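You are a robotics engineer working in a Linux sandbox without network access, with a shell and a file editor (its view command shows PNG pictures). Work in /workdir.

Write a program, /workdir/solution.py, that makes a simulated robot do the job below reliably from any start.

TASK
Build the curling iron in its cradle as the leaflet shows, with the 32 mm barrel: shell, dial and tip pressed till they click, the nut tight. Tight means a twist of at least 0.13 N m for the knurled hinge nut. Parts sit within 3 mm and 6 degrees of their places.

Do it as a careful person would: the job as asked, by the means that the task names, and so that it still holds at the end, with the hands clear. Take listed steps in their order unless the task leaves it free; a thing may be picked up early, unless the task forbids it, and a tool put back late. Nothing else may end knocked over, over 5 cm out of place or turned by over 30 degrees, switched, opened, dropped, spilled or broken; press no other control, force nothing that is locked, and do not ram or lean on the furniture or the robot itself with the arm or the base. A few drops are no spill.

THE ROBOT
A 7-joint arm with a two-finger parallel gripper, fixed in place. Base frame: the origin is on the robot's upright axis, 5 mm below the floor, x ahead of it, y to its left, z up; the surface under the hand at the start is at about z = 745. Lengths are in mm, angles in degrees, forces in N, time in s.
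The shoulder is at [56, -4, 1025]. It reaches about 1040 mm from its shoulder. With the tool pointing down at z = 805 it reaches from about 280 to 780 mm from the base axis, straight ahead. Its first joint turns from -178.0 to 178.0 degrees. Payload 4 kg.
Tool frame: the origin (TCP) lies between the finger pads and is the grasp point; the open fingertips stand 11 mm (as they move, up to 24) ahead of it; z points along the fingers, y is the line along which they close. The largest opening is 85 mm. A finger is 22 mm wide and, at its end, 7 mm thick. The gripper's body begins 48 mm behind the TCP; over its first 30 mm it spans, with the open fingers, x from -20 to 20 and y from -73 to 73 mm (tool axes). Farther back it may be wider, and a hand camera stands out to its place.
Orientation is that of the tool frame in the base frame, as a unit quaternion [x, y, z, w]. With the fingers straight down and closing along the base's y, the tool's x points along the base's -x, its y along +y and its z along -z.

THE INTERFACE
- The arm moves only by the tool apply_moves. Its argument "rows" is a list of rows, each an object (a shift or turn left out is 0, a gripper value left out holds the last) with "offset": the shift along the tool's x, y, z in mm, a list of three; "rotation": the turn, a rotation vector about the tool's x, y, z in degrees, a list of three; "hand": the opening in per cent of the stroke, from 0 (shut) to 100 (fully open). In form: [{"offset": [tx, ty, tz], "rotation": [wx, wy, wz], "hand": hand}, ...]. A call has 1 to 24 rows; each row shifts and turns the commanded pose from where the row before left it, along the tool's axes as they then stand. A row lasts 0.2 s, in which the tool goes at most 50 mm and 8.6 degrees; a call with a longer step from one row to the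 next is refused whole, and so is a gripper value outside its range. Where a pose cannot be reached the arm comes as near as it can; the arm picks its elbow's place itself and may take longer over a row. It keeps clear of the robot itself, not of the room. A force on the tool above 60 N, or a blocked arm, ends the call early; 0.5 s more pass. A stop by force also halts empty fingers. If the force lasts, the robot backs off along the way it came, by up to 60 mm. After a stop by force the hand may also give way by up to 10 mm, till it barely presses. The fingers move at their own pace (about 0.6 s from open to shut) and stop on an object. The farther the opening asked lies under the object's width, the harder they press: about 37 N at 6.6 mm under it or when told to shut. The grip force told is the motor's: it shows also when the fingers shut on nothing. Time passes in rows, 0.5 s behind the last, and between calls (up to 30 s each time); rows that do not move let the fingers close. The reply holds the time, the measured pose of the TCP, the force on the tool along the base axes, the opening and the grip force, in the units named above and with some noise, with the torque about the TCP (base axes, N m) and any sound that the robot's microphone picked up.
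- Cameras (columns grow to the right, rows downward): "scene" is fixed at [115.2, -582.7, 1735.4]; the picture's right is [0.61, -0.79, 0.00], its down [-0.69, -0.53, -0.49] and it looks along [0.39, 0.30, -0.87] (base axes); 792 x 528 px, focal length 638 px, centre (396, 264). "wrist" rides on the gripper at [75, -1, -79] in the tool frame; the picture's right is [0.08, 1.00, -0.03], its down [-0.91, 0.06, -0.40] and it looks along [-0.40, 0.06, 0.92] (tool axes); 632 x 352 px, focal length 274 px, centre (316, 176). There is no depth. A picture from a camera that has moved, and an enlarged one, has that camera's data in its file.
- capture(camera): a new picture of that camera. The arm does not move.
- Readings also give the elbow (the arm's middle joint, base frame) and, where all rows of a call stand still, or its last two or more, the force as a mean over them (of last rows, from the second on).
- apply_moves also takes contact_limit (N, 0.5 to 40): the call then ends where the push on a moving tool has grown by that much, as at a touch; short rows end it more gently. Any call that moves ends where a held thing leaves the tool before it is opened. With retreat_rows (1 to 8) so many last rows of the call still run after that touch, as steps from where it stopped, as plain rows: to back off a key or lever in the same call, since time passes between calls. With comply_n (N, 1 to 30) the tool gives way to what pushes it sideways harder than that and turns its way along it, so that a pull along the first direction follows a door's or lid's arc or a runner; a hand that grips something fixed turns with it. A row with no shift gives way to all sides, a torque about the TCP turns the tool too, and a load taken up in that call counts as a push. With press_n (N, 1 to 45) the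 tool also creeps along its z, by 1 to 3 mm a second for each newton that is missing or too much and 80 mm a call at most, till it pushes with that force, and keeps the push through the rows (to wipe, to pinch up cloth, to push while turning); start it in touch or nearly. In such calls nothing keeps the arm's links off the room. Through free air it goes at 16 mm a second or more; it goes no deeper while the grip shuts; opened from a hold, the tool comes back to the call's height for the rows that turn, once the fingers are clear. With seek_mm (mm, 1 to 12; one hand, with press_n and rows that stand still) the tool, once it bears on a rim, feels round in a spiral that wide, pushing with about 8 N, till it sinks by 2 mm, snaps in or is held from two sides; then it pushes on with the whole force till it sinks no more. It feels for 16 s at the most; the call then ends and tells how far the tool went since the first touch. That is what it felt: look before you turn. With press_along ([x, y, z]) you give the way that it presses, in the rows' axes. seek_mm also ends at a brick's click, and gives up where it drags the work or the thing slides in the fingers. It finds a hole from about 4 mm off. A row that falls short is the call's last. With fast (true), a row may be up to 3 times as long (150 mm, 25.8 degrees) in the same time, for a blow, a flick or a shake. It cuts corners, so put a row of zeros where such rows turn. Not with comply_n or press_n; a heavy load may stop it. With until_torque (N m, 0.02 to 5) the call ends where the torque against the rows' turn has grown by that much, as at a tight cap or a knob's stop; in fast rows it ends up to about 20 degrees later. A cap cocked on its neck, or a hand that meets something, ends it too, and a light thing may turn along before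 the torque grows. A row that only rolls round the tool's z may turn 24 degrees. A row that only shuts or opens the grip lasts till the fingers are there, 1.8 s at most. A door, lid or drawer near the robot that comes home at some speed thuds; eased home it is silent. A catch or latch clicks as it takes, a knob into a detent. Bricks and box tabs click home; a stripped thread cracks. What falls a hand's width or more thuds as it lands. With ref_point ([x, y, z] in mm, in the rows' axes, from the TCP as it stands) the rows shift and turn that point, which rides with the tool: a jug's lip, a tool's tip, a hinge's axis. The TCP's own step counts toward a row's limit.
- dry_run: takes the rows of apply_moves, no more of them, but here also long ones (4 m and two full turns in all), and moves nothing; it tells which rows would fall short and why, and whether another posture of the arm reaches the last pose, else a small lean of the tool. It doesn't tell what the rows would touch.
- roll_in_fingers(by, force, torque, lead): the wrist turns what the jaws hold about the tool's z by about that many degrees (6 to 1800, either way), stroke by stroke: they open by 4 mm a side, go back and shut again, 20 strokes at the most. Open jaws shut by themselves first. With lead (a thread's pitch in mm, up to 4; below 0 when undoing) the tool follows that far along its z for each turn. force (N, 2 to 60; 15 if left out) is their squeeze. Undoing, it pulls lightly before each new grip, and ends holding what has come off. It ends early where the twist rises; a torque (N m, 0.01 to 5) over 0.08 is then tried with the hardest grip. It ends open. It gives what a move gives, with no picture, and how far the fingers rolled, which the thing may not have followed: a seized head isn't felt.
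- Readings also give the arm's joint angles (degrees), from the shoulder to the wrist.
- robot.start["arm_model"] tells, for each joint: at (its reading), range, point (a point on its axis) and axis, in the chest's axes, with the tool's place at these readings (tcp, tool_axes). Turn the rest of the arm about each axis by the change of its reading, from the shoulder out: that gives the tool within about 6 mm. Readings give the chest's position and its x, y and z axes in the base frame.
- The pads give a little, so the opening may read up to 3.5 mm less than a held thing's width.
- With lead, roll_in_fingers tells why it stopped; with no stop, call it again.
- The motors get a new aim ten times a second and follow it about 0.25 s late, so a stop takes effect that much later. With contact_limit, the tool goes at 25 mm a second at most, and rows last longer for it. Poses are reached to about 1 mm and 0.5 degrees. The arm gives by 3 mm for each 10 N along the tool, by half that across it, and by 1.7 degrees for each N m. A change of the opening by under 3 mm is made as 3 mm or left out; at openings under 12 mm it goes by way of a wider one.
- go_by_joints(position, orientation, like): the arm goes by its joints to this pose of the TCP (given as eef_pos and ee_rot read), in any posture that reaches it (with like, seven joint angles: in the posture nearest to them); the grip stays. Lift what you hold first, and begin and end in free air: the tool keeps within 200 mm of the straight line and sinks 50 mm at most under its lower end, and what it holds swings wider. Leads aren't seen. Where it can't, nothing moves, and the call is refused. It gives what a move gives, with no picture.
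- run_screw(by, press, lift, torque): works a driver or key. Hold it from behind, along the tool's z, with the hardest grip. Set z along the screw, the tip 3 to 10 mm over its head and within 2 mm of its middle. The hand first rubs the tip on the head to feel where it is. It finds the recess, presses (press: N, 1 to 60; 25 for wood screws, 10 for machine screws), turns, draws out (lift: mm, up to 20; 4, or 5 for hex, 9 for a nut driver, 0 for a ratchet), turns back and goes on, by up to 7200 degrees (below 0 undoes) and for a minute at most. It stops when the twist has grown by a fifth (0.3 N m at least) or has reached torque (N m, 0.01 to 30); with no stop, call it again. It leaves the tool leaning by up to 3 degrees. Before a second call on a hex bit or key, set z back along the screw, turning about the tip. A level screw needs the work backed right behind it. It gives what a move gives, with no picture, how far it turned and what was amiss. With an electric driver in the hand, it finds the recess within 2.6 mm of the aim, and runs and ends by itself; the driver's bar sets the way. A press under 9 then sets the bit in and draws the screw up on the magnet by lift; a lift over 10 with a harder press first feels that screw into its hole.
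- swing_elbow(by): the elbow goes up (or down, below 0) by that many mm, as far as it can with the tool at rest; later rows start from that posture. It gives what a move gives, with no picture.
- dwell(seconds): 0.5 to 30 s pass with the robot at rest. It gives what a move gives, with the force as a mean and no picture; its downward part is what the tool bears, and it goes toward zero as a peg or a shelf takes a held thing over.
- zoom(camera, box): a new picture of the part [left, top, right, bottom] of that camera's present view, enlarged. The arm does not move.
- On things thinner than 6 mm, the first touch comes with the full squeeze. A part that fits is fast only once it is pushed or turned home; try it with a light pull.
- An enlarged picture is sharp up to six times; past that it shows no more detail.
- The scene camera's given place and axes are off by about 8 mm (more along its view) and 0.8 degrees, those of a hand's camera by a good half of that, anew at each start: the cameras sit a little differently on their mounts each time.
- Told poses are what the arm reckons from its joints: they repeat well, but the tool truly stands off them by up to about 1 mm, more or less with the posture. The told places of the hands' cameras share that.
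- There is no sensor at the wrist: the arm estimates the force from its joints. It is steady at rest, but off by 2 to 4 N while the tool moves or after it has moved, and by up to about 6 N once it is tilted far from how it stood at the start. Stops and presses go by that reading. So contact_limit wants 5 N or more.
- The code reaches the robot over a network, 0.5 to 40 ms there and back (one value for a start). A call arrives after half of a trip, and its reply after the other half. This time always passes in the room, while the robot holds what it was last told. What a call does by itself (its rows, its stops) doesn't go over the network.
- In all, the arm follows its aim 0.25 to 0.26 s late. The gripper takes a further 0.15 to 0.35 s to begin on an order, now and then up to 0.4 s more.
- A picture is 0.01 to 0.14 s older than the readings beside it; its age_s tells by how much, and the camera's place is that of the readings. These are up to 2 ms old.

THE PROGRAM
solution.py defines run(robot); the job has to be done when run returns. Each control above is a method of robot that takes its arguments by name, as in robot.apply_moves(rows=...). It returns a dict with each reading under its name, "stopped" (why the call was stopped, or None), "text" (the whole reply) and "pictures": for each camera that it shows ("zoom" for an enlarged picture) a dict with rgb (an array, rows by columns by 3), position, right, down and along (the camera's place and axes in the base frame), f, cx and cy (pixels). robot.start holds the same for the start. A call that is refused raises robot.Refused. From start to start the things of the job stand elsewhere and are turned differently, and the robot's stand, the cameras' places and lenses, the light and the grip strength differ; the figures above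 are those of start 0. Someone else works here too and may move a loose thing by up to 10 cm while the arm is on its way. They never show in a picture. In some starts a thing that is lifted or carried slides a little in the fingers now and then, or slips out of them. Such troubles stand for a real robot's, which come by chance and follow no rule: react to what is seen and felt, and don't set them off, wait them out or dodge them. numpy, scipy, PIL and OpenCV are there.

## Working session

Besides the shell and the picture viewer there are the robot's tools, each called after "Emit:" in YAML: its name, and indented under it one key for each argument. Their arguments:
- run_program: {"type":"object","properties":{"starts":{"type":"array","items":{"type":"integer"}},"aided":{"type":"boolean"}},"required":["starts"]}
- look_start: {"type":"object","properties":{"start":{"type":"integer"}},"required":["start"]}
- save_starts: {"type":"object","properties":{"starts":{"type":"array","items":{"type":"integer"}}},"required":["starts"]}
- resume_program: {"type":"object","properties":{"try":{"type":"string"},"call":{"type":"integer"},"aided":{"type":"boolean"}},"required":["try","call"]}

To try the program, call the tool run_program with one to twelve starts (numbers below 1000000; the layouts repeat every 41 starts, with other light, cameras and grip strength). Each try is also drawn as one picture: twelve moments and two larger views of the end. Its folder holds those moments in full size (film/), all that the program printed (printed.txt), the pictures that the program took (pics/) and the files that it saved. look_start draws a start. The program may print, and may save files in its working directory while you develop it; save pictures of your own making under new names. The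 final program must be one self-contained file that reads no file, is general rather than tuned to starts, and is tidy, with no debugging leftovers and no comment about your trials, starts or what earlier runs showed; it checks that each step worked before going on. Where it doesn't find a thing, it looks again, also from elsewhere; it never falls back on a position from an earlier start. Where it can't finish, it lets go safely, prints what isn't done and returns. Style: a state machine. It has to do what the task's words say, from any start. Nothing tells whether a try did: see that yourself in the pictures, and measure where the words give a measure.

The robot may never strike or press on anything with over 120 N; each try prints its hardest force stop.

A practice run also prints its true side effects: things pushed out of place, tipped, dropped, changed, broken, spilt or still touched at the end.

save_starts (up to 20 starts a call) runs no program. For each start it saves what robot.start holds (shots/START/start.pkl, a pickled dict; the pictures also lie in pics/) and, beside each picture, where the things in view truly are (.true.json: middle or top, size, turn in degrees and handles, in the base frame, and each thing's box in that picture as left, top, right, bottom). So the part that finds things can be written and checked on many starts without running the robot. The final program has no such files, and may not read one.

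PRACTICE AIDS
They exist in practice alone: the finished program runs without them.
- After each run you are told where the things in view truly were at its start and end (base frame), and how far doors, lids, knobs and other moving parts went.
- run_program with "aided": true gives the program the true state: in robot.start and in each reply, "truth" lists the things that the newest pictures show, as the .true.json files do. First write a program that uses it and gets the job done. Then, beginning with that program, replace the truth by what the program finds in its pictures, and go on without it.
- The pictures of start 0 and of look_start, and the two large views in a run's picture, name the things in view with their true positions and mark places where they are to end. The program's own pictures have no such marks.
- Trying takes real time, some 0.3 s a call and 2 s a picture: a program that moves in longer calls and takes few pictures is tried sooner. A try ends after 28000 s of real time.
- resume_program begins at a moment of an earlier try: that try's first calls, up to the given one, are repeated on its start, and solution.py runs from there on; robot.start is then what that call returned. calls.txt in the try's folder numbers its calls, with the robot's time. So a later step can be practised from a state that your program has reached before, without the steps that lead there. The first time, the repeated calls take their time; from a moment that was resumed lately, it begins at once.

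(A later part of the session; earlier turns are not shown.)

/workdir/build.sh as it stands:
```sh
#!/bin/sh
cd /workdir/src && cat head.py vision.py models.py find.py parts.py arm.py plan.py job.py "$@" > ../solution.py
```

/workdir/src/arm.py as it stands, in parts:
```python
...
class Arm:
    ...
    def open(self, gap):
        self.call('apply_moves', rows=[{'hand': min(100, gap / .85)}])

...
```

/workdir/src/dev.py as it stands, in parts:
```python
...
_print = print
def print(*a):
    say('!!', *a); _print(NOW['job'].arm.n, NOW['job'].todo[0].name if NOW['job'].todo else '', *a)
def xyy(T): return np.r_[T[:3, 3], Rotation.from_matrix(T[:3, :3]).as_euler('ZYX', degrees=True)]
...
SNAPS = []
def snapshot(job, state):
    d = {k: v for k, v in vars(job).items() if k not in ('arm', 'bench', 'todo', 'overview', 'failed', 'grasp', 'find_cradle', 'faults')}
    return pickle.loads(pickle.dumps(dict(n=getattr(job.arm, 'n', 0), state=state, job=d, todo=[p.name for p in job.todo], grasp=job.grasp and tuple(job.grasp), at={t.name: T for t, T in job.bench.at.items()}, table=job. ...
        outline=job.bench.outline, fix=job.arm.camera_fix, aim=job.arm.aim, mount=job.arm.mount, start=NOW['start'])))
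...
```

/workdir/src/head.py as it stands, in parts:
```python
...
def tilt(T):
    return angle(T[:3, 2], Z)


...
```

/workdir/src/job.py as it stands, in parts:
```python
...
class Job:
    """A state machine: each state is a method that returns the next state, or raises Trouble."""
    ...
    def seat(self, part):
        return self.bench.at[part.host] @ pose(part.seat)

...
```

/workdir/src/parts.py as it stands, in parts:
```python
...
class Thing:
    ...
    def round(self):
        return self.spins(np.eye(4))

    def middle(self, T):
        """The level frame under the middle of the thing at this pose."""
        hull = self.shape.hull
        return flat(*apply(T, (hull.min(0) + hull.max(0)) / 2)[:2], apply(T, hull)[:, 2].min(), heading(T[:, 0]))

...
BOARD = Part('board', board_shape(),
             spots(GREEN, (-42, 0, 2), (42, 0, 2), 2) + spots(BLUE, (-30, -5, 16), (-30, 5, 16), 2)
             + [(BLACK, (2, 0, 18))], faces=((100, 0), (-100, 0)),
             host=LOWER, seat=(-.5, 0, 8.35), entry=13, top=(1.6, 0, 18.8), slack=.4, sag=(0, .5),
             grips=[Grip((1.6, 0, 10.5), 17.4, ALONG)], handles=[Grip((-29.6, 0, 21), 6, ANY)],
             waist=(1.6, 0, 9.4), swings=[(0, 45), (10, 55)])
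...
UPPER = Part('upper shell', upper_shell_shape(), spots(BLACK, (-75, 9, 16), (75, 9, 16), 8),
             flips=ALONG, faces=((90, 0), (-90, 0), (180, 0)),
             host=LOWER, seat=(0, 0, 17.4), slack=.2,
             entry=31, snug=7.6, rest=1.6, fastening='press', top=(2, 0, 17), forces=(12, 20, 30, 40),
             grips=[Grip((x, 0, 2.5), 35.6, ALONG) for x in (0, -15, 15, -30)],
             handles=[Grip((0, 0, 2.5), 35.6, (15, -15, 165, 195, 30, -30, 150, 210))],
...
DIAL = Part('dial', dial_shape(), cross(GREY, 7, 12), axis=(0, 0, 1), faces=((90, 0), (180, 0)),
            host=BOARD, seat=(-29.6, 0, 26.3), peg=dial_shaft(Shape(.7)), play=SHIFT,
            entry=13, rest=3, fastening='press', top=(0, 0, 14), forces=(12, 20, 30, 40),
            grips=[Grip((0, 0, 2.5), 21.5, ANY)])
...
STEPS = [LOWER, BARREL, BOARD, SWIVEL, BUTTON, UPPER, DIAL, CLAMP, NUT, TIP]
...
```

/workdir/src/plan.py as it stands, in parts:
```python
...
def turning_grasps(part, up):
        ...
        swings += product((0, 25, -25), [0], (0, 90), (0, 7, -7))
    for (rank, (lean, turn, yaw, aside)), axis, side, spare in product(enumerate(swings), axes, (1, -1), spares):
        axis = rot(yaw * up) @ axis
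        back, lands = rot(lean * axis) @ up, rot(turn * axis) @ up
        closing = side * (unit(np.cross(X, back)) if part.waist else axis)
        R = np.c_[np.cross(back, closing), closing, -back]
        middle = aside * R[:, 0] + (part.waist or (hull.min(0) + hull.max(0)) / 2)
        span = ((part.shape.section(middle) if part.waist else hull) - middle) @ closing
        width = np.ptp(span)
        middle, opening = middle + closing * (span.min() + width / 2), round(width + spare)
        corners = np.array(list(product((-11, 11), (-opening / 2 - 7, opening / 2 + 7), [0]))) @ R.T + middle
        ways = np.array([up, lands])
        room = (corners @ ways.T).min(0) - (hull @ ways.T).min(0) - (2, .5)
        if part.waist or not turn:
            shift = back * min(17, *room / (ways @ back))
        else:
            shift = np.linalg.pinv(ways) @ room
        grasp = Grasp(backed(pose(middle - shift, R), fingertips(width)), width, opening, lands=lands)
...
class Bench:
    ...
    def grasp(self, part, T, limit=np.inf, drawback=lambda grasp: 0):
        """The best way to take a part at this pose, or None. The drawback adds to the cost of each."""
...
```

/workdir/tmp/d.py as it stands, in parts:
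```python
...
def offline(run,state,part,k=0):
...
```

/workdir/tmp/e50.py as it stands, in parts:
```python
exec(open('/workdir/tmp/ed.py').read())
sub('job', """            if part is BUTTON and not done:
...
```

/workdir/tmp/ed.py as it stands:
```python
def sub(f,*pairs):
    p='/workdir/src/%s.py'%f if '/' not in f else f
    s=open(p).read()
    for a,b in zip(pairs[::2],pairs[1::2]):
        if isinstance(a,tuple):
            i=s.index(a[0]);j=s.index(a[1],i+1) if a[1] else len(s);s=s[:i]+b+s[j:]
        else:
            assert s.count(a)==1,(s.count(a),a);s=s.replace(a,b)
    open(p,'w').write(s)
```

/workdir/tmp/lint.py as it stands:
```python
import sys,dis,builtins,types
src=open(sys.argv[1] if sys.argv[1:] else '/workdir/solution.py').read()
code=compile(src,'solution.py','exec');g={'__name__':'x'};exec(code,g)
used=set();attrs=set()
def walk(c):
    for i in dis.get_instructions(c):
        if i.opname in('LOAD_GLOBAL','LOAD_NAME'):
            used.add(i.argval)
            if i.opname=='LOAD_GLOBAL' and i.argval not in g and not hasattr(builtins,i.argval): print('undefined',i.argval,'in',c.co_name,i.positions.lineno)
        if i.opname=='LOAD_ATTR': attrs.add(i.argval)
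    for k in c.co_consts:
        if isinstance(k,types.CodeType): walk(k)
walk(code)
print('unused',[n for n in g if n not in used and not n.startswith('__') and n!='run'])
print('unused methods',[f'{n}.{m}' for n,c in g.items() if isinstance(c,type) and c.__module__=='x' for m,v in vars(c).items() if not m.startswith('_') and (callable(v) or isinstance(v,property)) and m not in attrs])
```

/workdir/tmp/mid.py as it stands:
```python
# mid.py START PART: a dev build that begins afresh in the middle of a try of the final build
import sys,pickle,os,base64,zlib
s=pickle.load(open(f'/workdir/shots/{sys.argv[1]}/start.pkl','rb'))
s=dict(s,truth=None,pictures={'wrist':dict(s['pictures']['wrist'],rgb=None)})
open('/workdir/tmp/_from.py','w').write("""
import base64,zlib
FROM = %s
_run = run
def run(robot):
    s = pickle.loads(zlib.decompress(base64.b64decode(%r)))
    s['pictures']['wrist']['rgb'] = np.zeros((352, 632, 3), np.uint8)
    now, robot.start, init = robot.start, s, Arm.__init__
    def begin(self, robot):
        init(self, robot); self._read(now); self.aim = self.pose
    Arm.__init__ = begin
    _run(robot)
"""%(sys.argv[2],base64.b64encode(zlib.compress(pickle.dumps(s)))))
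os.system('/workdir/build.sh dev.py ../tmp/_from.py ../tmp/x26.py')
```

```bash
cd /workdir && cat > tmp/x28.py <<'E'

# practice only: begin afresh with the check of the button; stop after the upper shell
_stock, _ap = Job.take_stock, Job.approach
def take_stock(self):
    global PLAINEST_FIRST
    k = STEPS.index(UPPER); self.todo = STEPS[k - 1:]
    for p in STEPS[:k]: self.bench.at[p] = self.seat(p)
    every, PLAINEST_FIRST = PLAINEST_FIRST, [p for p in PLAINEST_FIRST if p not in STEPS[:k]]
    _stock(self); PLAINEST_FIRST = every
    return self.check
def approach(self):
    return _ap(self) if self.part is not DIAL else None
Job.take_stock, Job.approach = take_stock, approach
E
sleep 5; python3 tmp/mid.py 458 UPPER && ./build.sh dev.py ../tmp/_from.py ../tmp/x28.py
```

```text
(no output)
```

Emit:
resume_program:
  try: "103_start458"
  call: 387

```text
start 458: the program ran to its end; ended at 1459 s after 728 calls; force stops 0; side effects: none; picture: runs/107_start458/film.png
truly, at the start (base frame, mm): lower handle shell middle [498.0, -455.0, 756.0], turned -116.0 degrees; medium barrel middle [534.0, -136.0, 748.0], turned 66.0 degrees; control board middle [49.0, -570.0, 750.0], turned -164.0 degrees; cord swivel middle [55.0, -672.0, 741.0], turned 9.0 degrees; power button middle [110.0, -628.0, 741.0], turned -98.0 degrees; iron clamp middle [219.0, -394.0, 745.0], turned 96.0 degrees; upper handle shell middle [303.0, -738.0, 740.0], turned -109.0 degrees; heat dial middle [334.0, -176.0, 739.0], turned -16.0 degrees; knurled hinge nut middle [349.0, -77.0, 739.0], turned -116.0 degrees; cool tip middle [434.0, 11.0, 747.0], turned -173.0 degrees
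truly, at the end (base frame, mm): lower handle shell middle [351.0, -475.0, 773.0], turned -124.0 degrees; medium barrel middle [433.0, -356.0, 766.0], turned -129.0 degrees; control board middle [290.0, -465.0, 770.0], turned -48.0 degrees; cord swivel middle [295.0, -557.0, 765.0], turned -124.0 degrees; power button middle [308.0, -484.0, 784.0], turned 43.0 degrees; iron clamp middle [219.0, -394.0, 745.0], turned 96.0 degrees; upper handle shell middle [303.0, -738.0, 740.0], turned -109.0 degrees; heat dial middle [334.0, -176.0, 739.0], turned -16.0 degrees; knurled hinge nut middle [349.0, -77.0, 739.0], turned -116.0 degrees; cool tip middle [434.0, 11.0, 747.0], turned -173.0 degrees
112 button check: unsupported operand type(s) for -: 'float' and 'NoneType'
119 button approach: the button is no longer where it was
405 board inspect: the board has come out of its place
412 board approach: the board is no longer where it was
581 board approach: the board is no longer where it was
727 board approach: zero-size array to reduction operation maximum which has no identity
727 board approach: zero-size array to reduction operation maximum which has no identity
727 board approach: zero-size array to reduction operation maximum which has no identity
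728 board Not done: board, button, upper shell, dial, clamp, nut, tip.
cpu 162
```

```bash
cd /workdir && grep -n "" runs/107_start458/log.txt | sed -n '/INSPECT/,$p' | cut -c1-150 | head -70
```

```text
110:373 t983 cpu45 INSPECT upper shell 
111:   #51 sight_cradle cradle 1 0.94 [ 0.15 -0.2  -0.11  0.   -0.   -0.01]
112:   #52 sight_built board 2 0.24 [-0.    0.76 -0.4   4.04 -0.7   1.02]
113:   #53 sight_built board 2 0.28 [-0.67  0.58  6.49  2.04 -1.95  0.74]
114:   #54 sight_cradle cradle 1 0.93 [ 0.05  0.28  0.08  0.   -0.   -0.01]
115:   #55 sight_built board 2 0.28 [ 0.54  0.42 -0.64 -0.13 -0.7   0.48]
116:   #56 sight_built board 2 0.26 [0.36 0.45 6.84 1.03 0.75 0.48]
117:   #57 sight_cradle cradle 1 0.94 [-0.11 -0.05 -0.22  0.   -0.    0.02]
118:   #58 sight_built board 2 0.28 [-0.3   0.6  -0.33  0.15 -1.41  0.6 ]
119:   #59 sight_built board 2 0.31 [0.36 0.91 7.36 3.57 0.79 0.23]
120:!! inspect: the board has come out of its place
121:405 t1032 cpu46 RECOVER board 
122:405 t1032 cpu46 APPROACH board 
123:   #60 sight board 2 0.46 [ 5.55 -1.12  0.22 -0.    0.02  0.24]
124:!! approach: the board is no longer where it was
125:412 t1041 cpu47 RECOVER board 
126:412 t1041 cpu47 APPROACH board 
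127:412 t1041 cpu47 LOOK_FOR_PART board 
128:   #61 locate board 1 0.25 [-3.87 -0.7   0.    0.   -0.    0.06]
129:   #62 locate board 1 0.28 [-7.17 -0.95 -0.   -0.    0.   -3.32]
130:   #63 locate board 1 0.22 [ 7.18  5.4   0.01  0.   -0.    6.13]
131:   #64 locate board 1 0.42 [ 0.61  0.37  2.11  0.    0.89 -0.16]
132:   #65 locate board 1 0.48 [  2.53   0.1    0.58   1.45   0.   179.83]
133:   #66 locate board 1 0.17 [  -2.41   -9.7    13.51 -100.      0.72    0.6 ]
134:   #67 locate board 1 0.39 [ 0.93 -0.4   2.29 -0.   -0.52 -0.09]
135:   #68 locate board 1 0.48 [ 0.45 -0.18  0.98  0.   -1.42 -0.25]
136:   #69 locate board 1 0.43 [ 1.33 -0.58  3.24  0.   -2.65 -0.47]
137:   #70 locate board 1 0.61 [-1.27  0.35  0.01 -0.   -0.    0.5 ]
138:   #71 locate board 1 0.42 [ 1.19 -2.4  -0.01 -0.    0.    0.22]
139:   #72 locate board 1 0.43 [ 3.75  2.31  0.02 -0.    0.   -0.25]
140:   #73 locate board 1 0.27 [   1.47   -9.76   13.15 -100.     -0.16   -0.14]
141:   #74 locate board 1 0.37 [  3.52   7.64  43.25 160.    -0.     0.28]
142:   #75 locate board 1 0.62 [  -0.7    -9.24   16.09 -100.     -0.37   -0.31]
143:   #76 locate board 1 0.35 [-1.36  0.24 -1.37 -0.   -0.25 -0.04]
144:   #77 locate board 1 0.36 [ 0.54  0.23 -1.35 -0.    0.15  0.03]
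145:   #78 locate board 1 0.58 [-5.62  9.51 14.65 99.96 -3.38  2.84]
146:   #79 locate board 1 0.30 [ 5.63  4.33 -0.   -0.    0.    3.14]
147:   #80 locate board 1 0.38 [ 0.59 -4.4  -0.   -0.    0.    6.51]
148:   #81 locate board 1 0.31 [   1.94    7.6    11.89   -3.49 -136.42  114.47]
149:   #82 locate board 1 0.38 [  -4.57   -9.75   13.19 -100.     -0.02   -0.01]
150:   #83 locate board 1 0.38 [  -2.88   -0.08   -0.47    0.36    0.   -179.96]
151:   #84 locate board 1 0.33 [ -3.01  -9.03  17.25 -99.96   3.13   2.63]
152:   #85 locate board 1 0.34 [ -2.94   9.59  14.08 100.     0.39  -0.32]
153:   #86 locate board 1 0.55 [  -0.72   -7.32   41.51 -160.      0.     -0.15]
154:   #87 locate board 1 0.33 [  7.22   0.05  -0.26  -0.01  -0.   180.  ]
155:   #88 locate board 1 0.56 [ 2.97 -0.2  -0.    0.   -0.   -0.63]
156:   #89 locate board 1 0.55 [ -5.79  13.7   11.91 100.    -0.01  -0.  ]
157:   #90 locate board 1 0.58 [  4.32  13.65  11.91 100.     0.05   0.04]
158:   #91 locate board 1 0.43 [  0.04  -9.48  14.69 -99.93  -4.35  -3.65]
159:   #92 locate board 1 0.46 [   4.13   -9.72   13.3  -100.     -0.09   -0.07]
160:   #93 locate board 1 0.76 [-0.55  0.01  0.07  0.    0.12 -0.02]
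161:   #94 locate board 1 0.55 [-2.36  8.82 18.44 99.98 -2.56  2.15]
162:   #95 locate board 1 0.45 [ -4.94   9.8   12.93 100.    -0.37   0.31]
163:   #96 locate board 1 0.48 [ -1.71   9.84  12.71 100.    -0.38   0.31]
164:543 t1211 cpu85 LOOK_ON_WORK board 
165:   #97 sight_cradle cradle 1 0.96 [-0.3  -0.45 -0.    0.   -0.    0.01]
166:   #98 look_on_work board 2 0.59 [-0.49 -0.33 -0.    1.5   0.29  0.68]
167:   #99 look_on_work board 2 0.60 [-1.11 -0.33  1.38  1.3   0.2   0.67]
168:   #100 sight_cradle cradle 1 0.96 [ 0.01  0.23 -0.12  0.   -0.    0.  ]
169:   #101 look_on_work board 3 0.52 [ 0.53  0.07  0.39 -2.13  0.37  0.22]
170:   #102 look_on_work board 3 0.52 [ 0.32  0.13 -0.06 -1.08  0.62  0.33]
171:   #103 sight_cradle cradle 1 0.95 [-0.   -0.03 -0.04  0.   -0.   -0.01]
172:   #104 look_on_work board 2 0.26 [-0.06  0.55  0.08 -0.46 -0.13  0.51]
173:   #105 look_on_work board 2 0.26 [-0.6   1.16  1.22  1.16 -1.95  1.59]
174:574 t1257 cpu102 APPROACH board 
175:   #106 sight board 2 0.43 [-7.55  0.43  0.02  0.   -0.    0.63]
176:!! approach: the board is no longer where it was
177:581 t1264 cpu104 RECOVER board 
178:581 t1264 cpu104 APPROACH board 
179:581 t1264 cpu104 LOOK_FOR_PART board 
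```

```bash
cd /workdir && sed -i 's/    return self.check/    self.goal = self.arm.pose\n    return self.check/' tmp/x28.py && cat > tmp/q84.py <<'E'
exec(open('/workdir/tmp/d.py').read())
import traceback
job=offline('107_458','approach','board',-1)
job=job[0] if isinstance(job,tuple) else job
T=job.bench.at[BOARD]; print(xyy(T),tilt(T))
try: job.bench.grasp(BOARD,T)
except Exception: print(traceback.format_exc()[-900:])
E
python3 tmp/q84.py; ./build.sh dev.py ../tmp/_from.py ../tmp/x28.py
```

```text
[ 294.13 -468.24  753.62  -48.14  -21.66    4.97] 22.1974383765898
Traceback (most recent call last):
  File "/workdir/tmp/q84.py", line 6, in <module>
    try: job.bench.grasp(BOARD,T)
         ~~~~~~~~~~~~~~~^^^^^^^^^
  File "<string>", line 163, in grasp
  File "<string>", line 88, in turning_grasps
ValueError: zero-size array to reduction operation maximum which has no identity
```

Emit:
resume_program:
  try: "103_start458"
  call: 387

```text
start 458: the program ran to its end; ended at 1076 s after 484 calls; force stops 0; side effects: none; picture: runs/108_start458/film.png
truly, at the start (base frame, mm): lower handle shell middle [498.0, -455.0, 756.0], turned -116.0 degrees; medium barrel middle [534.0, -136.0, 748.0], turned 66.0 degrees; control board middle [49.0, -570.0, 750.0], turned -164.0 degrees; cord swivel middle [55.0, -672.0, 741.0], turned 9.0 degrees; power button middle [110.0, -628.0, 741.0], turned -98.0 degrees; iron clamp middle [219.0, -394.0, 745.0], turned 96.0 degrees; upper handle shell middle [303.0, -738.0, 740.0], turned -109.0 degrees; heat dial middle [334.0, -176.0, 739.0], turned -16.0 degrees; knurled hinge nut middle [349.0, -77.0, 739.0], turned -116.0 degrees; cool tip middle [434.0, 11.0, 747.0], turned -173.0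 degrees
truly, at the end (base frame, mm): lower handle shell middle [351.0, -475.0, 773.0], turned -125.0 degrees; medium barrel middle [433.0, -357.0, 766.0], turned -124.0 degrees; control board middle [343.0, -486.0, 775.0], turned -125.0 degrees; cord swivel middle [295.0, -557.0, 765.0], turned -125.0 degrees; power button middle [326.0, -511.0, 778.0], turned -43.0 degrees; iron clamp middle [219.0, -394.0, 745.0], turned 96.0 degrees; upper handle shell middle [343.0, -487.0, 775.0], turned -125.0 degrees; heat dial middle [334.0, -176.0, 739.0], turned -16.0 degrees; knurled hinge nut middle [349.0, -77.0, 739.0], turned -116.0 degrees; cool tip middle [434.0, 11.0, 747.0], turned -173.0 degrees; leaflet middle [642.0, -520.0, 865.0], turned -123.0 degrees; thick barrel middle [609.0, -231.0, 751.0], turned 43.0 degrees
155 board inspect: the board has come out of its place
161 board approach: the board is no longer where it was
484 dial Not done: dial, clamp, nut, tip.
cpu 91
```

```bash
cd /workdir && sed -n '/CHECK/,$p' runs/108_start458/log.txt | grep -v "locate\|sight_cradle" | cut -c1-140 | head -64; cat > tmp/e51.py <<'E'
exec(open('/workdir/tmp/ed.py').read())
sub('plan', """        width = np.ptp(span)
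""", """        if not len(span):
            continue
        width = np.ptp(span)
""")
E
python3 tmp/e51.py; python3 tmp/q84.py
```

```text
100 t633 cpu26 CHECK button 
   #9 sight_built button 2 0.45 [-0.77 -0.58 -4.92  0.36  0.42  0.  ]
   #10 sight_built button 2 0.50 [ 0.14 -0.22 -6.84  0.5  -3.58  0.02]
      111 apply 6 err [ 429.66  -25.55 -301.12] rot [ -0.7   0.3 163. ] F [1.5, 0.3, 4.5] gap 0.0 stopped in row 9 
      112 apply 15 err [ 429.9   -25.02 -301.22] rot [ -1.1  -0.2 163. ] F [1.0, 0.8, 5.1] gap 0.0 stopped in row 8 
   #12 sight_built button 2 0.38 [-0.58 -0.98 -5.16  0.08  0.7  -0.01]
   #13 sight_built button 2 0.41 [-0.62 -2.19 -0.68 -0.78 -6.21 -0.06]
   #15 sight_built button 2 0.46 [-0.42 -1.08 -6.28  0.26  0.22  0.  ]
   #16 sight_built button 2 0.42 [-0.56 -2.32 -1.21 -0.18 -5.52 -0.02]
   #18 sight_built board 2 0.41 [-0.59  0.61 -0.64  0.68  1.13 -0.55]
   #19 sight_built board 2 0.42 [ 3.48  0.14  7.89  0.36  0.62 -0.46]
136 t672 cpu28 INSPECT upper shell 
   #21 sight_built board 2 0.43 [-0.59  0.63 -0.79  0.71  1.2  -0.39]
   #22 sight_built board 2 0.43 [ 3.68  0.31  7.86  0.7  -0.38 -0.4 ]
      146 apply 6  F [0.8, -0.6, 4.2] gap 0.0 stopped in row 9 
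      147 apply 15  F [0.8, -0.4, 4.2] gap 0.0 stopped in row 8 
   #24 sight_built board 2 0.42 [-0.58  0.61 -1.05  0.55  0.87 -0.63]
   #25 sight_built board 2 0.43 [ 3.64  0.32  7.45  0.46  0.69 -0.63]
!! inspect: the board has come out of its place
155 t696 cpu29 RECOVER board 
155 t696 cpu29 APPROACH board 
   #26 sight board 2 0.66 [-1.07 18.41 11.   99.48  2.98  3.51]
!! approach: the board is no longer where it was
161 t703 cpu30 RECOVER board 
161 t703 cpu30 APPROACH board 
161 t703 cpu30 LOOK_FOR_PART board 
299 t875 cpu70 LOOK_ON_WORK board 
   #62 look_on_work board 2 0.87 [ 0.04 -0.27 -0.54  0.57 -0.37  0.07]
   #63 look_on_work board 2 0.87 [ 0.05  0.48  0.95  0.58 -0.37  0.07]
312 t899 cpu82 APPROACH board 
   #64 sight board 2 0.93 [ 0.08  0.17 -0.19  0.    0.02  0.18]
   #65 sight board 2 0.90 [ 0.02  0.29 -0.18  0.    0.    0.02]
322 t911 cpu83 TAKE board polar [532. -62. 800. -61.   4.  -7.] final True opening 31 width 17.4
      329 apply   F [1.25, -0.39, 3.17] gap 18.1  
   #66 sight_held board 2 0.85 [-0.37 -0.61  0.    0.    0.07 -0.27]
   #67 sight_held board 2 0.85 [-0.5  -0.6   0.24 -0.    0.19 -0.28]
333 t920 cpu83 CARRY board 
   #68 sight_held board 2 0.85 [-0.01 -0.08  0.    0.    0.16 -0.1 ]
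   #69 sight_held board 2 0.86 [ 0.32 -0.07 -0.46  0.    1.31 -0.1 ]
339 t924 cpu83 INSERT board 
      342 apply 6 err [-0.12 -0.01  0.1 ] rot [ 0.   0.  -0.2] F [1.8, 0.1, 3.3] gap 18.1 stopped in row 15 
342 t929 cpu83 RELEASE board 
346 t933 cpu83 CHECK board 
   #72 sight_built board 2 0.93 [ 0.31 -0.58 -0.    0.04 -0.18 -0.21]
   #73 sight_built board 2 0.93 [ 0.32 -0.61  0.03  0.12 -0.2  -0.31]
354 t941 cpu84 INSPECT upper shell 
   #75 sight_built board 2 0.94 [ 0.08 -0.54  0.49 -0.04 -0.1  -0.22]
   #76 sight_built board 2 0.94 [ 0.08 -0.54  0.49 -0.03 -0.1  -0.22]
   #78 sight_built swivel 2 0.96 [-0.01  0.45  1.36 -0.22 10.65 -0.02]
   #79 sight_built swivel 2 0.98 [ 0.27  0.36  0.64  0.03 10.55 -0.05]
      371 apply 6  F [0.8, -0.1, 3.2] gap 0.0 stopped in row 12 
   #81 sight_built swivel 2 0.96 [ 0.17  0.59 -0.18 -0.45  0.45 -0.26]
   #82 sight_built swivel 2 0.96 [ 0.18  0.6  -0.2  -0.42  0.39 -0.25]
   #84 sight_built button 2 0.99 [ 0.12  0.47 -0.02  0.3  -0.08 -0.  ]
   #85 sight_built button 2 0.99 [ 0.12  0.47 -0.02  0.32 -0.06 -0.  ]
387 t975 cpu85 APPROACH upper shell 
   #86 sight upper shell 2 0.98 [-0.53 -0.13 -0.11 -0.   -0.   -0.05]
   #87 sight upper shell 3 0.98 [-0.25  0.12  0.15 -0.   -0.   -0.03]
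397 t986 cpu87 TAKE upper shell polar [691. -66. 759. -42. -13. -15.] final False opening 50 width 35.6
      400 apply   F [0.56, 0.34, 2.15] gap 35.9  
401 t991 cpu87 SET_DOWN upper shell 
      404 apply 7  F [1.0, -0.3, 2.3] gap 35.9 stopped in row 8 
406 t999 cpu87 INSPECT upper shell 
   #89 sight_built board 2 0.96 [ 0.27 -0.41  0.25  0.13 -0.09 -0.11]
[ 294.13 -468.24  753.62  -48.14  -21.66    4.97] 22.1974383765898
```

```bash
cd /workdir && ./build.sh && python3 tmp/lint.py; awk 'length>120' solution.py; diff solution.py tmp/final_100.py; cp solution.py tmp/final_109.py; rm -rf src_bak13; cp -r src src_bak13
```

```text
unused []
unused methods ['Job.twist', 'Job.press', 'Job.lay', 'Job.screw']
1235,1236d1234
<         if not len(span):
<             continue
1998,1999c1996,1997
<             if part is BUTTON and not done:     # if it clings to a pad, it draws the board out of its place
<                 fast = self.sight_built(BUTTON, 2.5)[0] or not self.sight_built(BOARD)[0]
---
>             if part is BUTTON and not done:
>                 fast = self.sight_built(BUTTON, 2.5)[0]
2030,2033c2028
<         """Before the shell is closed, and at the end, see that earlier parts have not shifted.
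< 
<         A board or swivel that has come out is put in once more.
<         """
---
>         """Before the shell is closed, and at the end, see that earlier parts have not shifted."""
2038,2044c2033
<             for part in (BOARD, SWIVEL, *self.faults & {BUTTON}):
<                 if self.make_sit(part):
<                     self.faults.discard(part)
<                 elif part not in self.faults:
<                     self.faults.add(part)
<                     self.todo.insert(0, part)
<                     raise Trouble(f'the {part.name} has come out of its place')
---
>             self.faults = {part for part in (BOARD, SWIVEL, *self.faults & {BUTTON}) if not self.make_sit(part)}
```

Emit:
run_program:
  starts: [459,460,461,462,463,464,465,466,467,468,469,470]

```text
start 459: the program ran to its end; ended at 4693 s after 2607 calls; force stops 0; side effects: none; picture: runs/109_start459/film.png
truly, at the start (base frame, mm): lower handle shell middle [291.0, -833.0, 765.0], turned 175.0 degrees; medium barrel middle [652.0, -142.0, 757.0], turned 46.0 degrees; control board middle [148.0, -510.0, 758.0], turned -142.0 degrees; cord swivel middle [116.0, -711.0, 749.0], turned -92.0 degrees; power button middle [409.0, -134.0, 750.0], turned -87.0 degrees; iron clamp middle [300.0, -317.0, 754.0], turned 49.0 degrees; upper handle shell middle [387.0, -647.0, 749.0], turned -131.0 degrees; heat dial middle [469.0, -41.0, 747.0], turned 109.0 degrees; knurled hinge nut middle [94.0, -630.0, 747.0], turned 97.0 degrees; cool tip middle [717.0, 21.0, 756.0], turned 149.0 degrees; thin barrel middle [547.0, -99.0, 755.0], turned 31.0 degrees; thick barrel middle [715.0, -212.0, 760.0], turned 63.0 degrees
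truly, at the end (base frame, mm): lower handle shell middle [323.0, -592.0, 775.0], turned -33.0 degrees; medium barrel middle [652.0, -142.0, 757.0], turned 46.0 degrees; control board middle [148.0, -510.0, 758.0], turned -142.0 degrees; cord swivel middle [116.0, -711.0, 749.0], turned -92.0 degrees; power button middle [409.0, -134.0, 750.0], turned -87.0 degrees; iron clamp middle [300.0, -317.0, 754.0], turned 49.0 degrees; upper handle shell middle [387.0, -647.0, 749.0], turned -131.0 degrees; heat dial middle [469.0, -41.0, 747.0], turned 109.0 degrees; knurled hinge nut middle [94.0, -630.0, 747.0], turned 97.0 degrees; cool tip middle [717.0, 21.0, 756.0], turned 149.0 degrees
approach: the lower shell is no longer where it was
approach: the lower shell is no longer where it was
approach: the lower shell cannot be reached
approach: the lower shell is no longer where it was
approach: the lower shell is no longer where it was
look_on_work: the lower shell is not in sight
approach: the lower shell is no longer where it was
approach: the lower shell is no longer where it was
approach: the lower shell is no longer where it was
approach: the lower shell cannot be reached
Not done: lower shell, 32 mm barrel, board, swivel, button, upper shell, dial, clamp, nut, tip.

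start 460: the program ran to its end; ended at 978 s after 688 calls; force stops 0; side effects: none; picture: runs/109_start460/film.png
truly, at the start (base frame, mm): lower handle shell middle [710.0, -463.0, 757.0], turned -71.0 degrees; medium barrel middle [631.0, 194.0, 749.0], turned 71.0 degrees; control board middle [321.0, -497.0, 750.0], turned -112.0 degrees; cord swivel middle [491.0, -128.0, 741.0], turned 42.0 degrees; power button middle [453.0, -303.0, 742.0], turned 65.0 degrees; iron clamp middle [399.0, -141.0, 746.0], turned -104.0 degrees; upper handle shell middle [469.0, -517.0, 741.0], turned 62.0 degrees; heat dial middle [688.0, 1.0, 739.0], turned 163.0 degrees; knurled hinge nut middle [314.0, -338.0, 739.0], turned 96.0 degrees; cool tip middle [526.0, 312.0, 748.0], turned -164.0 degrees
truly, at the end (base frame, mm): lower handle shell middle [567.0, -233.0, 774.0], turned -105.0 degrees; medium barrel middle [604.0, -94.0, 767.0], turned -125.0 degrees; cord swivel middle [543.0, -329.0, 766.0], turned -105.0 degrees; iron clamp middle [568.0, -165.0, 776.0], turned -105.0 degrees; upper handle shell middle [564.0, -247.0, 775.0], turned -105.0 degrees; heat dial middle [572.0, -218.0, 791.0], turned -105.0 degrees; knurled hinge nut middle [590.0, -148.0, 795.0], turned 173.0 degrees; cool tip middle [629.0, 3.0, 767.0], turned -65.0 degrees
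The curling iron is built.

start 461: the program ran to its end; ended at 1089 s after 757 calls; force stops 0; side effects: none; picture: runs/109_start461/film.png
truly, at the start (base frame, mm): lower handle shell middle [504.0, -723.0, 769.0], turned 10.0 degrees; medium barrel middle [722.0, -58.0, 761.0], turned 58.0 degrees; control board middle [296.0, -523.0, 762.0], turned 142.0 degrees; cord swivel middle [510.0, -168.0, 753.0], turned -135.0 degrees; power button middle [356.0, -607.0, 754.0], turned -118.0 degrees; iron clamp middle [359.0, -348.0, 758.0], turned -134.0 degrees; upper handle shell middle [305.0, -673.0, 753.0], turned 141.0 degrees; heat dial middle [499.0, -70.0, 751.0], turned 83.0 degrees; knurled hinge nut middle [433.0, -578.0, 751.0], turned 44.0 degrees; cool tip middle [650.0, 142.0, 760.0], turned 145.0 degrees
truly, at the end (base frame, mm): lower handle shell middle [528.0, -410.0, 786.0], turned -125.0 degrees; medium barrel middle [611.0, -293.0, 779.0], turned -129.0 degrees; cord swivel middle [471.0, -492.0, 778.0], turned -125.0 degrees; power button middle [503.0, -447.0, 791.0], turned -64.0 degrees; iron clamp middle [553.0, -346.0, 788.0], turned -126.0 degrees; upper handle shell middle [520.0, -422.0, 787.0], turned -126.0 degrees; heat dial middle [538.0, -398.0, 803.0], turned -125.0 degrees; knurled hinge nut middle [579.0, -339.0, 807.0], turned 100.0 degrees
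approach: the lower shell is no longer where it was
The curling iron is built.

start 462: the program ran to its end; ended at 990 s after 700 calls; force stops 0; side effects: none; picture: runs/109_start462/film.png
truly, at the start (base frame, mm): lower handle shell middle [691.0, -428.0, 762.0], turned -137.0 degrees; medium barrel middle [492.0, 262.0, 754.0], turned 89.0 degrees; control board middle [355.0, -567.0, 755.0], turned -108.0 degrees; cord swivel middle [664.0, -241.0, 746.0], turned -23.0 degrees; power button middle [328.0, 130.0, 747.0], turned 104.0 degrees; iron clamp middle [380.0, -172.0, 751.0], turned 90.0 degrees; upper handle shell middle [498.0, -458.0, 746.0], turned -43.0 degrees; heat dial middle [353.0, 29.0, 744.0], turned -87.0 degrees; knurled hinge nut middle [424.0, -336.0, 744.0], turned -102.0 degrees; cool tip middle [315.0, 345.0, 753.0], turned -148.0 degrees; leaflet middle [801.0, -104.0, 870.0], turned -88.0 degrees
truly, at the end (base frame, mm): lower handle shell middle [546.0, -135.0, 779.0], turned -87.0 degrees; medium barrel middle [537.0, 9.0, 772.0], turned -96.0 degrees; cord swivel middle [552.0, -234.0, 771.0], turned -87.0 degrees; iron clamp middle [525.0, -69.0, 781.0], turned -87.0 degrees; upper handle shell middle [546.0, -149.0, 780.0], turned -87.0 degrees; heat dial middle [545.0, -119.0, 796.0], turned -86.0 degrees; knurled hinge nut middle [540.0, -47.0, 800.0], turned -7.0 degrees; cool tip middle [531.0, 108.0, 771.0], turned -4.0 degrees; leaflet middle [801.0, -104.0, 870.0], turned -88.0 degrees
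The curling iron is built.

start 463: the program ran to its end; ended at 1123 s after 783 calls; force stops 0; side effects: none; picture: runs/109_start463/film.png
truly, at the start (base frame, mm): lower handle shell middle [442.0, -508.0, 764.0], turned -139.0 degrees; medium barrel middle [627.0, -130.0, 756.0], turned 38.0 degrees; control board middle [129.0, -568.0, 757.0], turned 177.0 degrees; cord swivel middle [62.0, -692.0, 748.0], turned 76.0 degrees; power button middle [2.0, -529.0, 749.0], turned 6.0 degrees; iron clamp middle [205.0, -394.0, 753.0], turned -124.0 degrees; upper handle shell middle [159.0, -810.0, 748.0], turned 24.0 degrees; heat dial middle [238.0, -217.0, 746.0], turned -149.0 degrees; knurled hinge nut middle [335.0, -209.0, 746.0], turned -5.0 degrees; cool tip middle [587.0, 1.0, 755.0], turned 138.0 degrees
truly, at the end (base frame, mm): lower handle shell middle [325.0, -458.0, 781.0], turned -139.0 degrees; medium barrel middle [433.0, -363.0, 774.0], turned 140.0 degrees; cord swivel middle [251.0, -522.0, 773.0], turned -139.0 degrees; iron clamp middle [363.0, -402.0, 783.0], turned -139.0 degrees; upper handle shell middle [314.0, -467.0, 782.0], turned -139.0 degrees; heat dial middle [337.0, -448.0, 798.0], turned -139.0 degrees; knurled hinge nut middle [391.0, -400.0, 802.0], turned 39.0 degrees; cool tip middle [508.0, -297.0, 773.0], turned 175.0 degrees
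approach: the swivel is no longer where it was
The curling iron is built.

start 464: the program ran to its end; ended at 1121 s after 819 calls; force stops 0; side effects: none; picture: runs/109_start464/film.png
truly, at the start (base frame, mm): lower handle shell middle [633.0, -328.0, 768.0], turned 108.0 degrees; medium barrel middle [481.0, 297.0, 760.0], turned 92.0 degrees; control board middle [493.0, -420.0, 761.0], turned -99.0 degrees; cord swivel middle [410.0, -252.0, 752.0], turned 65.0 degrees; power button middle [391.0, 455.0, 753.0], turned 41.0 degrees; iron clamp middle [366.0, -20.0, 757.0], turned -60.0 degrees; upper handle shell middle [497.0, -542.0, 752.0], turned 180.0 degrees; heat dial middle [347.0, 187.0, 750.0], turned -146.0 degrees; knurled hinge nut middle [773.0, -424.0, 750.0], turned -66.0 degrees; cool tip middle [336.0, 288.0, 759.0], turned -158.0 degrees; leaflet middle [723.0, 38.0, 876.0], turned -86.0 degrees; thin barrel middle [409.0, 273.0, 758.0], turned 95.0 degrees; thick barrel middle [552.0, 317.0, 763.0], turned 84.0 degrees
truly, at the end (base frame, mm): lower handle shell middle [544.0, -103.0, 785.0], turned -86.0 degrees; medium barrel middle [534.0, 41.0, 778.0], turned -99.0 degrees; cord swivel middle [551.0, -201.0, 777.0], turned -86.0 degrees; power button middle [548.0, -146.0, 790.0], turned 137.0 degrees; iron clamp middle [523.0, -37.0, 787.0], turned -86.0 degrees; upper handle shell middle [545.0, -117.0, 786.0], turned -86.0 degrees; heat dial middle [543.0, -87.0, 802.0], turned -86.0 degrees; knurled hinge nut middle [538.0, -15.0, 806.0], turned 28.0 degrees; cool tip middle [526.0, 140.0, 778.0], turned 22.0 degrees; leaflet middle [723.0, 38.0, 876.0], turned -86.0 degrees
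The curling iron is built.

start 465: the program ran to its end; ended at 1057 s after 739 calls; force stops 0; side effects: none; picture: runs/109_start465/film.png
truly, at the start (base frame, mm): lower handle shell middle [537.0, -378.0, 763.0], turned -85.0 degrees; medium barrel middle [494.0, 256.0, 755.0], turned 84.0 degrees; control board middle [286.0, -389.0, 756.0], turned -150.0 degrees; cord swivel middle [443.0, -406.0, 747.0], turned 39.0 degrees; power button middle [388.0, 424.0, 748.0], turned -167.0 degrees; iron clamp middle [385.0, -132.0, 752.0], turned 91.0 degrees; upper handle shell middle [301.0, -514.0, 747.0], turned -167.0 degrees; heat dial middle [355.0, -403.0, 745.0], turned 147.0 degrees; knurled hinge nut middle [413.0, 93.0, 745.0], turned 130.0 degrees; cool tip middle [398.0, 364.0, 754.0], turned 175.0 degrees; thin barrel middle [440.0, 269.0, 753.0], turned 83.0 degrees; leaflet middle [785.0, -172.0, 871.0], turned -102.0 degrees; thick barrel middle [635.0, 271.0, 758.0], turned 59.0 degrees
truly, at the end (base frame, mm): lower handle shell middle [507.0, -147.0, 780.0], turned -97.0 degrees; medium barrel middle [524.0, -4.0, 773.0], turned -109.0 degrees; cord swivel middle [496.0, -244.0, 772.0], turned -96.0 degrees; power button middle [503.0, -189.0, 785.0], turned -86.0 degrees; iron clamp middle [498.0, -79.0, 782.0], turned -97.0 degrees; upper handle shell middle [506.0, -161.0, 781.0], turned -96.0 degrees; heat dial middle [510.0, -130.0, 797.0], turned -97.0 degrees; knurled hinge nut middle [517.0, -59.0, 801.0], turned -153.0 degrees; cool tip middle [536.0, 96.0, 772.0], turned -4.0 degrees; leaflet middle [785.0, -172.0, 871.0], turned -102.0 degrees
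The curling iron is built.

start 466: the program ran to its end; ended at 1031 s after 723 calls; force stops 0; side effects: none; picture: runs/109_start466/film.png
truly, at the start (base frame, mm): lower handle shell middle [487.0, -670.0, 764.0], turned 99.0 degrees; medium barrel middle [700.0, 15.0, 756.0], turned 59.0 degrees; control board middle [318.0, -489.0, 758.0], turned -141.0 degrees; cord swivel middle [285.0, -371.0, 749.0], turned 149.0 degrees; power button middle [609.0, -73.0, 749.0], turned 27.0 degrees; iron clamp middle [413.0, -185.0, 753.0], turned 51.0 degrees; upper handle shell middle [373.0, -579.0, 748.0], turned -105.0 degrees; heat dial middle [165.0, -465.0, 747.0], turned 140.0 degrees; knurled hinge nut middle [654.0, -255.0, 747.0], turned 159.0 degrees; cool tip middle [619.0, 97.0, 755.0], turned 164.0 degrees
truly, at the end (base frame, mm): lower handle shell middle [503.0, -362.0, 781.0], turned -125.0 degrees; medium barrel middle [585.0, -244.0, 774.0], turned 156.0 degrees; cord swivel middle [447.0, -444.0, 773.0], turned -125.0 degrees; iron clamp middle [527.0, -297.0, 783.0], turned -125.0 degrees; upper handle shell middle [495.0, -373.0, 783.0], turned -125.0 degrees; heat dial middle [512.0, -350.0, 798.0], turned -124.0 degrees; knurled hinge nut middle [553.0, -290.0, 803.0], turned -114.0 degrees; cool tip middle [642.0, -161.0, 774.0], turned -76.0 degrees
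The curling iron is built.

start 467: the program ran to its end; ended at 1084 s after 792 calls; force stops 0; side effects: none; picture: runs/109_start467/film.png
truly, at the start (base frame, mm): lower handle shell middle [609.0, -425.0, 771.0], turned 73.0 degrees; medium barrel middle [690.0, 47.0, 763.0], turned 58.0 degrees; control board middle [329.0, -458.0, 764.0], turned -147.0 degrees; cord swivel middle [301.0, -235.0, 755.0], turned -120.0 degrees; power button middle [474.0, 34.0, 756.0], turned -74.0 degrees; iron clamp middle [448.0, -209.0, 760.0], turned -125.0 degrees; upper handle shell middle [437.0, -710.0, 755.0], turned -39.0 degrees; heat dial middle [371.0, -174.0, 754.0], turned 40.0 degrees; knurled hinge nut middle [323.0, -370.0, 754.0], turned -93.0 degrees; cool tip middle [572.0, 182.0, 762.0], turned 152.0 degrees
truly, at the end (base frame, mm): lower handle shell middle [505.0, -342.0, 788.0], turned -121.0 degrees; medium barrel middle [579.0, -218.0, 781.0], turned -131.0 degrees; cord swivel middle [456.0, -427.0, 780.0], turned -121.0 degrees; iron clamp middle [525.0, -276.0, 790.0], turned -121.0 degrees; upper handle shell middle [498.0, -354.0, 789.0], turned -121.0 degrees; heat dial middle [515.0, -328.0, 805.0], turned -121.0 degrees; knurled hinge nut middle [551.0, -267.0, 809.0], turned -34.0 degrees; cool tip middle [630.0, -132.0, 781.0], turned -66.0 degrees
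check: the clamp does not sit as it should
The curling iron is built.

start 468: the program ran to its end; ended at 973 s after 718 calls; force stops 0; side effects: none; picture: runs/109_start468/film.png
truly, at the start (base frame, mm): lower handle shell middle [456.0, -531.0, 760.0], turned -96.0 degrees; medium barrel middle [586.0, 138.0, 752.0], turned 71.0 degrees; control board middle [638.0, -521.0, 753.0], turned -8.0 degrees; cord swivel middle [223.0, -525.0, 744.0], turned -70.0 degrees; power button middle [292.0, -212.0, 745.0], turned 90.0 degrees; iron clamp middle [386.0, -189.0, 749.0], turned -101.0 degrees; upper handle shell middle [320.0, -406.0, 744.0], turned -5.0 degrees; heat dial middle [593.0, -208.0, 742.0], turned -87.0 degrees; knurled hinge nut middle [403.0, 32.0, 742.0], turned 73.0 degrees; cool tip middle [420.0, 121.0, 751.0], turned 177.0 degrees; leaflet middle [755.0, -182.0, 868.0], turned -103.0 degrees
truly, at the end (base frame, mm): lower handle shell middle [518.0, -267.0, 777.0], turned -103.0 degrees; medium barrel middle [551.0, -127.0, 769.0], turned -120.0 degrees; cord swivel middle [495.0, -364.0, 769.0], turned -103.0 degrees; power button middle [509.0, -310.0, 781.0], turned 167.0 degrees; iron clamp middle [517.0, -199.0, 779.0], turned -104.0 degrees; upper handle shell middle [515.0, -281.0, 778.0], turned -103.0 degrees; heat dial middle [522.0, -252.0, 794.0], turned -103.0 degrees; knurled hinge nut middle [538.0, -182.0, 798.0], turned 152.0 degrees; cool tip middle [574.0, -30.0, 769.0], turned -38.0 degrees
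approach: the clamp is no longer where it was
The curling iron is built.

start 469: the program ran to its end; ended at 973 s after 688 calls; force stops 0; side effects: none; picture: runs/109_start469/film.png
truly, at the start (base frame, mm): lower handle shell middle [353.0, -728.0, 765.0], turned 11.0 degrees; medium barrel middle [708.0, -10.0, 757.0], turned 51.0 degrees; control board middle [227.0, -471.0, 759.0], turned -144.0 degrees; cord swivel middle [288.0, -372.0, 750.0], turned -16.0 degrees; power button middle [525.0, 18.0, 750.0], turned 141.0 degrees; iron clamp middle [427.0, -213.0, 754.0], turned -118.0 degrees; upper handle shell middle [204.0, -637.0, 749.0], turned -50.0 degrees; heat dial middle [318.0, -516.0, 748.0], turned -101.0 degrees; knurled hinge nut middle [585.0, 98.0, 748.0], turned 171.0 degrees; cool tip middle [680.0, 112.0, 756.0], turned 170.0 degrees; thin barrel middle [601.0, 8.0, 756.0], turned 54.0 degrees; thick barrel middle [763.0, -84.0, 760.0], turned 33.0 degrees; leaflet middle [633.0, -471.0, 874.0], turned -136.0 degrees
truly, at the end (base frame, mm): lower handle shell middle [455.0, -387.0, 782.0], turned -126.0 degrees; medium barrel middle [540.0, -271.0, 775.0], turned -105.0 degrees; cord swivel middle [397.0, -467.0, 774.0], turned -125.0 degrees; power button middle [430.0, -424.0, 787.0], turned -167.0 degrees; iron clamp middle [481.0, -324.0, 784.0], turned -127.0 degrees; upper handle shell middle [447.0, -398.0, 784.0], turned -126.0 degrees; cool tip middle [599.0, -190.0, 775.0], turned -109.0 degrees; leaflet middle [633.0, -471.0, 874.0], turned -136.0 degrees
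The curling iron is built.

start 470: the program ran to its end; ended at 1078 s after 761 calls; force stops 0; side effects: none; picture: runs/109_start470/film.png
truly, at the start (base frame, mm): lower handle shell middle [405.0, -754.0, 761.0], turned -53.0 degrees; medium barrel middle [507.0, -104.0, 753.0], turned 57.0 degrees; control board middle [330.0, -575.0, 754.0], turned 42.0 degrees; cord swivel middle [9.0, -465.0, 745.0], turned 109.0 degrees; power button middle [326.0, -142.0, 746.0], turned -45.0 degrees; iron clamp middle [299.0, -95.0, 750.0], turned 62.0 degrees; upper handle shell middle [121.0, -448.0, 745.0], turned -120.0 degrees; heat dial middle [505.0, 96.0, 743.0], turned -130.0 degrees; knurled hinge nut middle [235.0, -591.0, 743.0], turned 151.0 degrees; cool tip middle [452.0, 58.0, 752.0], turned 178.0 degrees; leaflet middle [557.0, -535.0, 869.0], turned -126.0 degrees; thick barrel middle [619.0, -122.0, 756.0], turned 43.0 degrees; thin barrel middle [434.0, -43.0, 751.0], turned 44.0 degrees
truly, at the end (base frame, mm): lower handle shell middle [301.0, -440.0, 778.0], turned -128.0 degrees; medium barrel middle [390.0, -328.0, 771.0], turned 145.0 degrees; cord swivel middle [239.0, -518.0, 770.0], turned -128.0 degrees; power button middle [274.0, -475.0, 783.0], turned 6.0 degrees; iron clamp middle [329.0, -378.0, 780.0], turned -129.0 degrees; upper handle shell middle [292.0, -451.0, 779.0], turned -128.0 degrees; heat dial middle [311.0, -428.0, 795.0], turned -128.0 degrees; knurled hinge nut middle [355.0, -371.0, 799.0], turned 175.0 degrees
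approach: the upper shell is no longer where it was
The curling iron is built.
```

View /workdir/runs/109_start459/film.png

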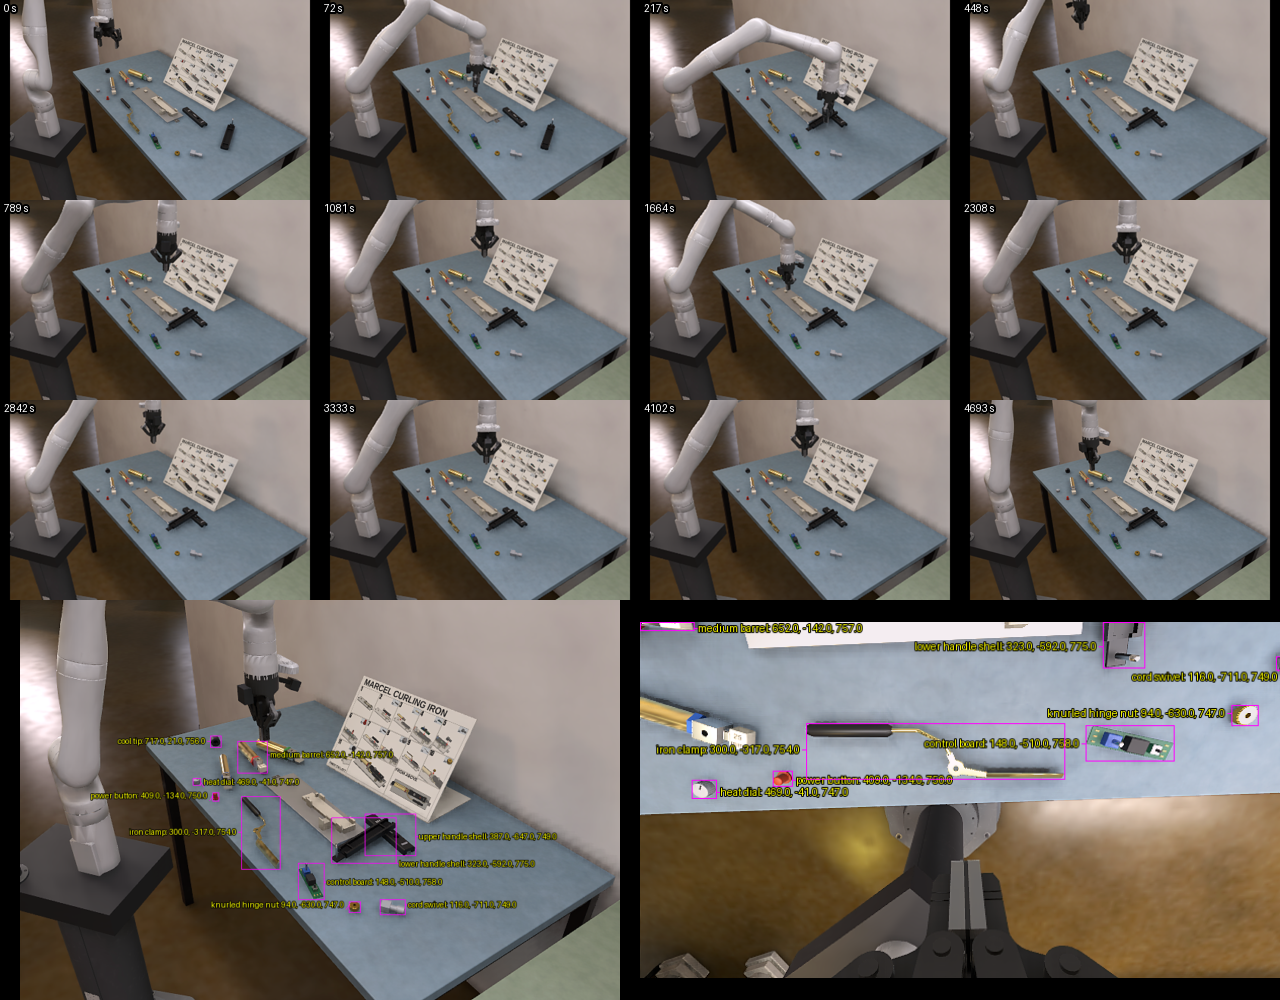

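```bash
cd /workdir && awk '$NF=="zoom"||$NF=="capture"{printf "%s%s(%d) ", substr($NF,1,1),$1,$2}' runs/109_start459/calls.txt | tr ' ' '\n' | awk -F'[cz(]' '$2>100 && $2<260' | tr '\n' ' '
```

```text
z105(153) z109(164) z110(165) z114(175) z119(184) z120(184) z123(192) z124(192) z140(218) z141(218) z142(218) c148(229) c153(235) c157(239) z160(245) z161(245) z162(249) z163(249) z164(252) z165(259) z166(259) z167(263) z168(263) z173(273) z174(273) z177(282) z181(290) z184(295) z185(295) z188(304) z189(304) z190(307) z191(307) z192(310) z193(310) z194(315) z195(315) z196(319) z197(319) z198(322) z199(322) z200(327) z201(327) z202(331) z203(331) z204(334) z205(334) z206(340) z207(340) z208(343) z209(343) z210(346) z211(346) z212(351) z213(351) z214(355) z215(355) z216(359) z217(359) z218(367) z219(367) z220(371) z221(371) z222(374) z223(374) z224(379) z225(379) z226(383) z227(383) z228(386) z229(386) z230(391) z231(391) z232(395) z233(395) z234(398) z235(398) z236(403) z237(403) z238(407) z239(407) z240(411) z241(411) c248(429) c252(434) c255(437) c258(440) 
```

```bash
cd /workdir && cat > tmp/x29.py <<'E'

# practice only: stop after the stock is taken
def approach(self):
    SNAPS.append(snapshot(self, 'approach'))
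    pickle.dump([s.meta for s in self.overview], open('overview.pkl', 'wb'))
    _print({t.name: t.middle(T)[:2, 3].round().tolist() for t, T in self.bench.at.items() if t in PLAINEST_FIRST})
Job.approach = approach
E
./build.sh dev.py ../tmp/x29.py
```

```text
(no output)
```

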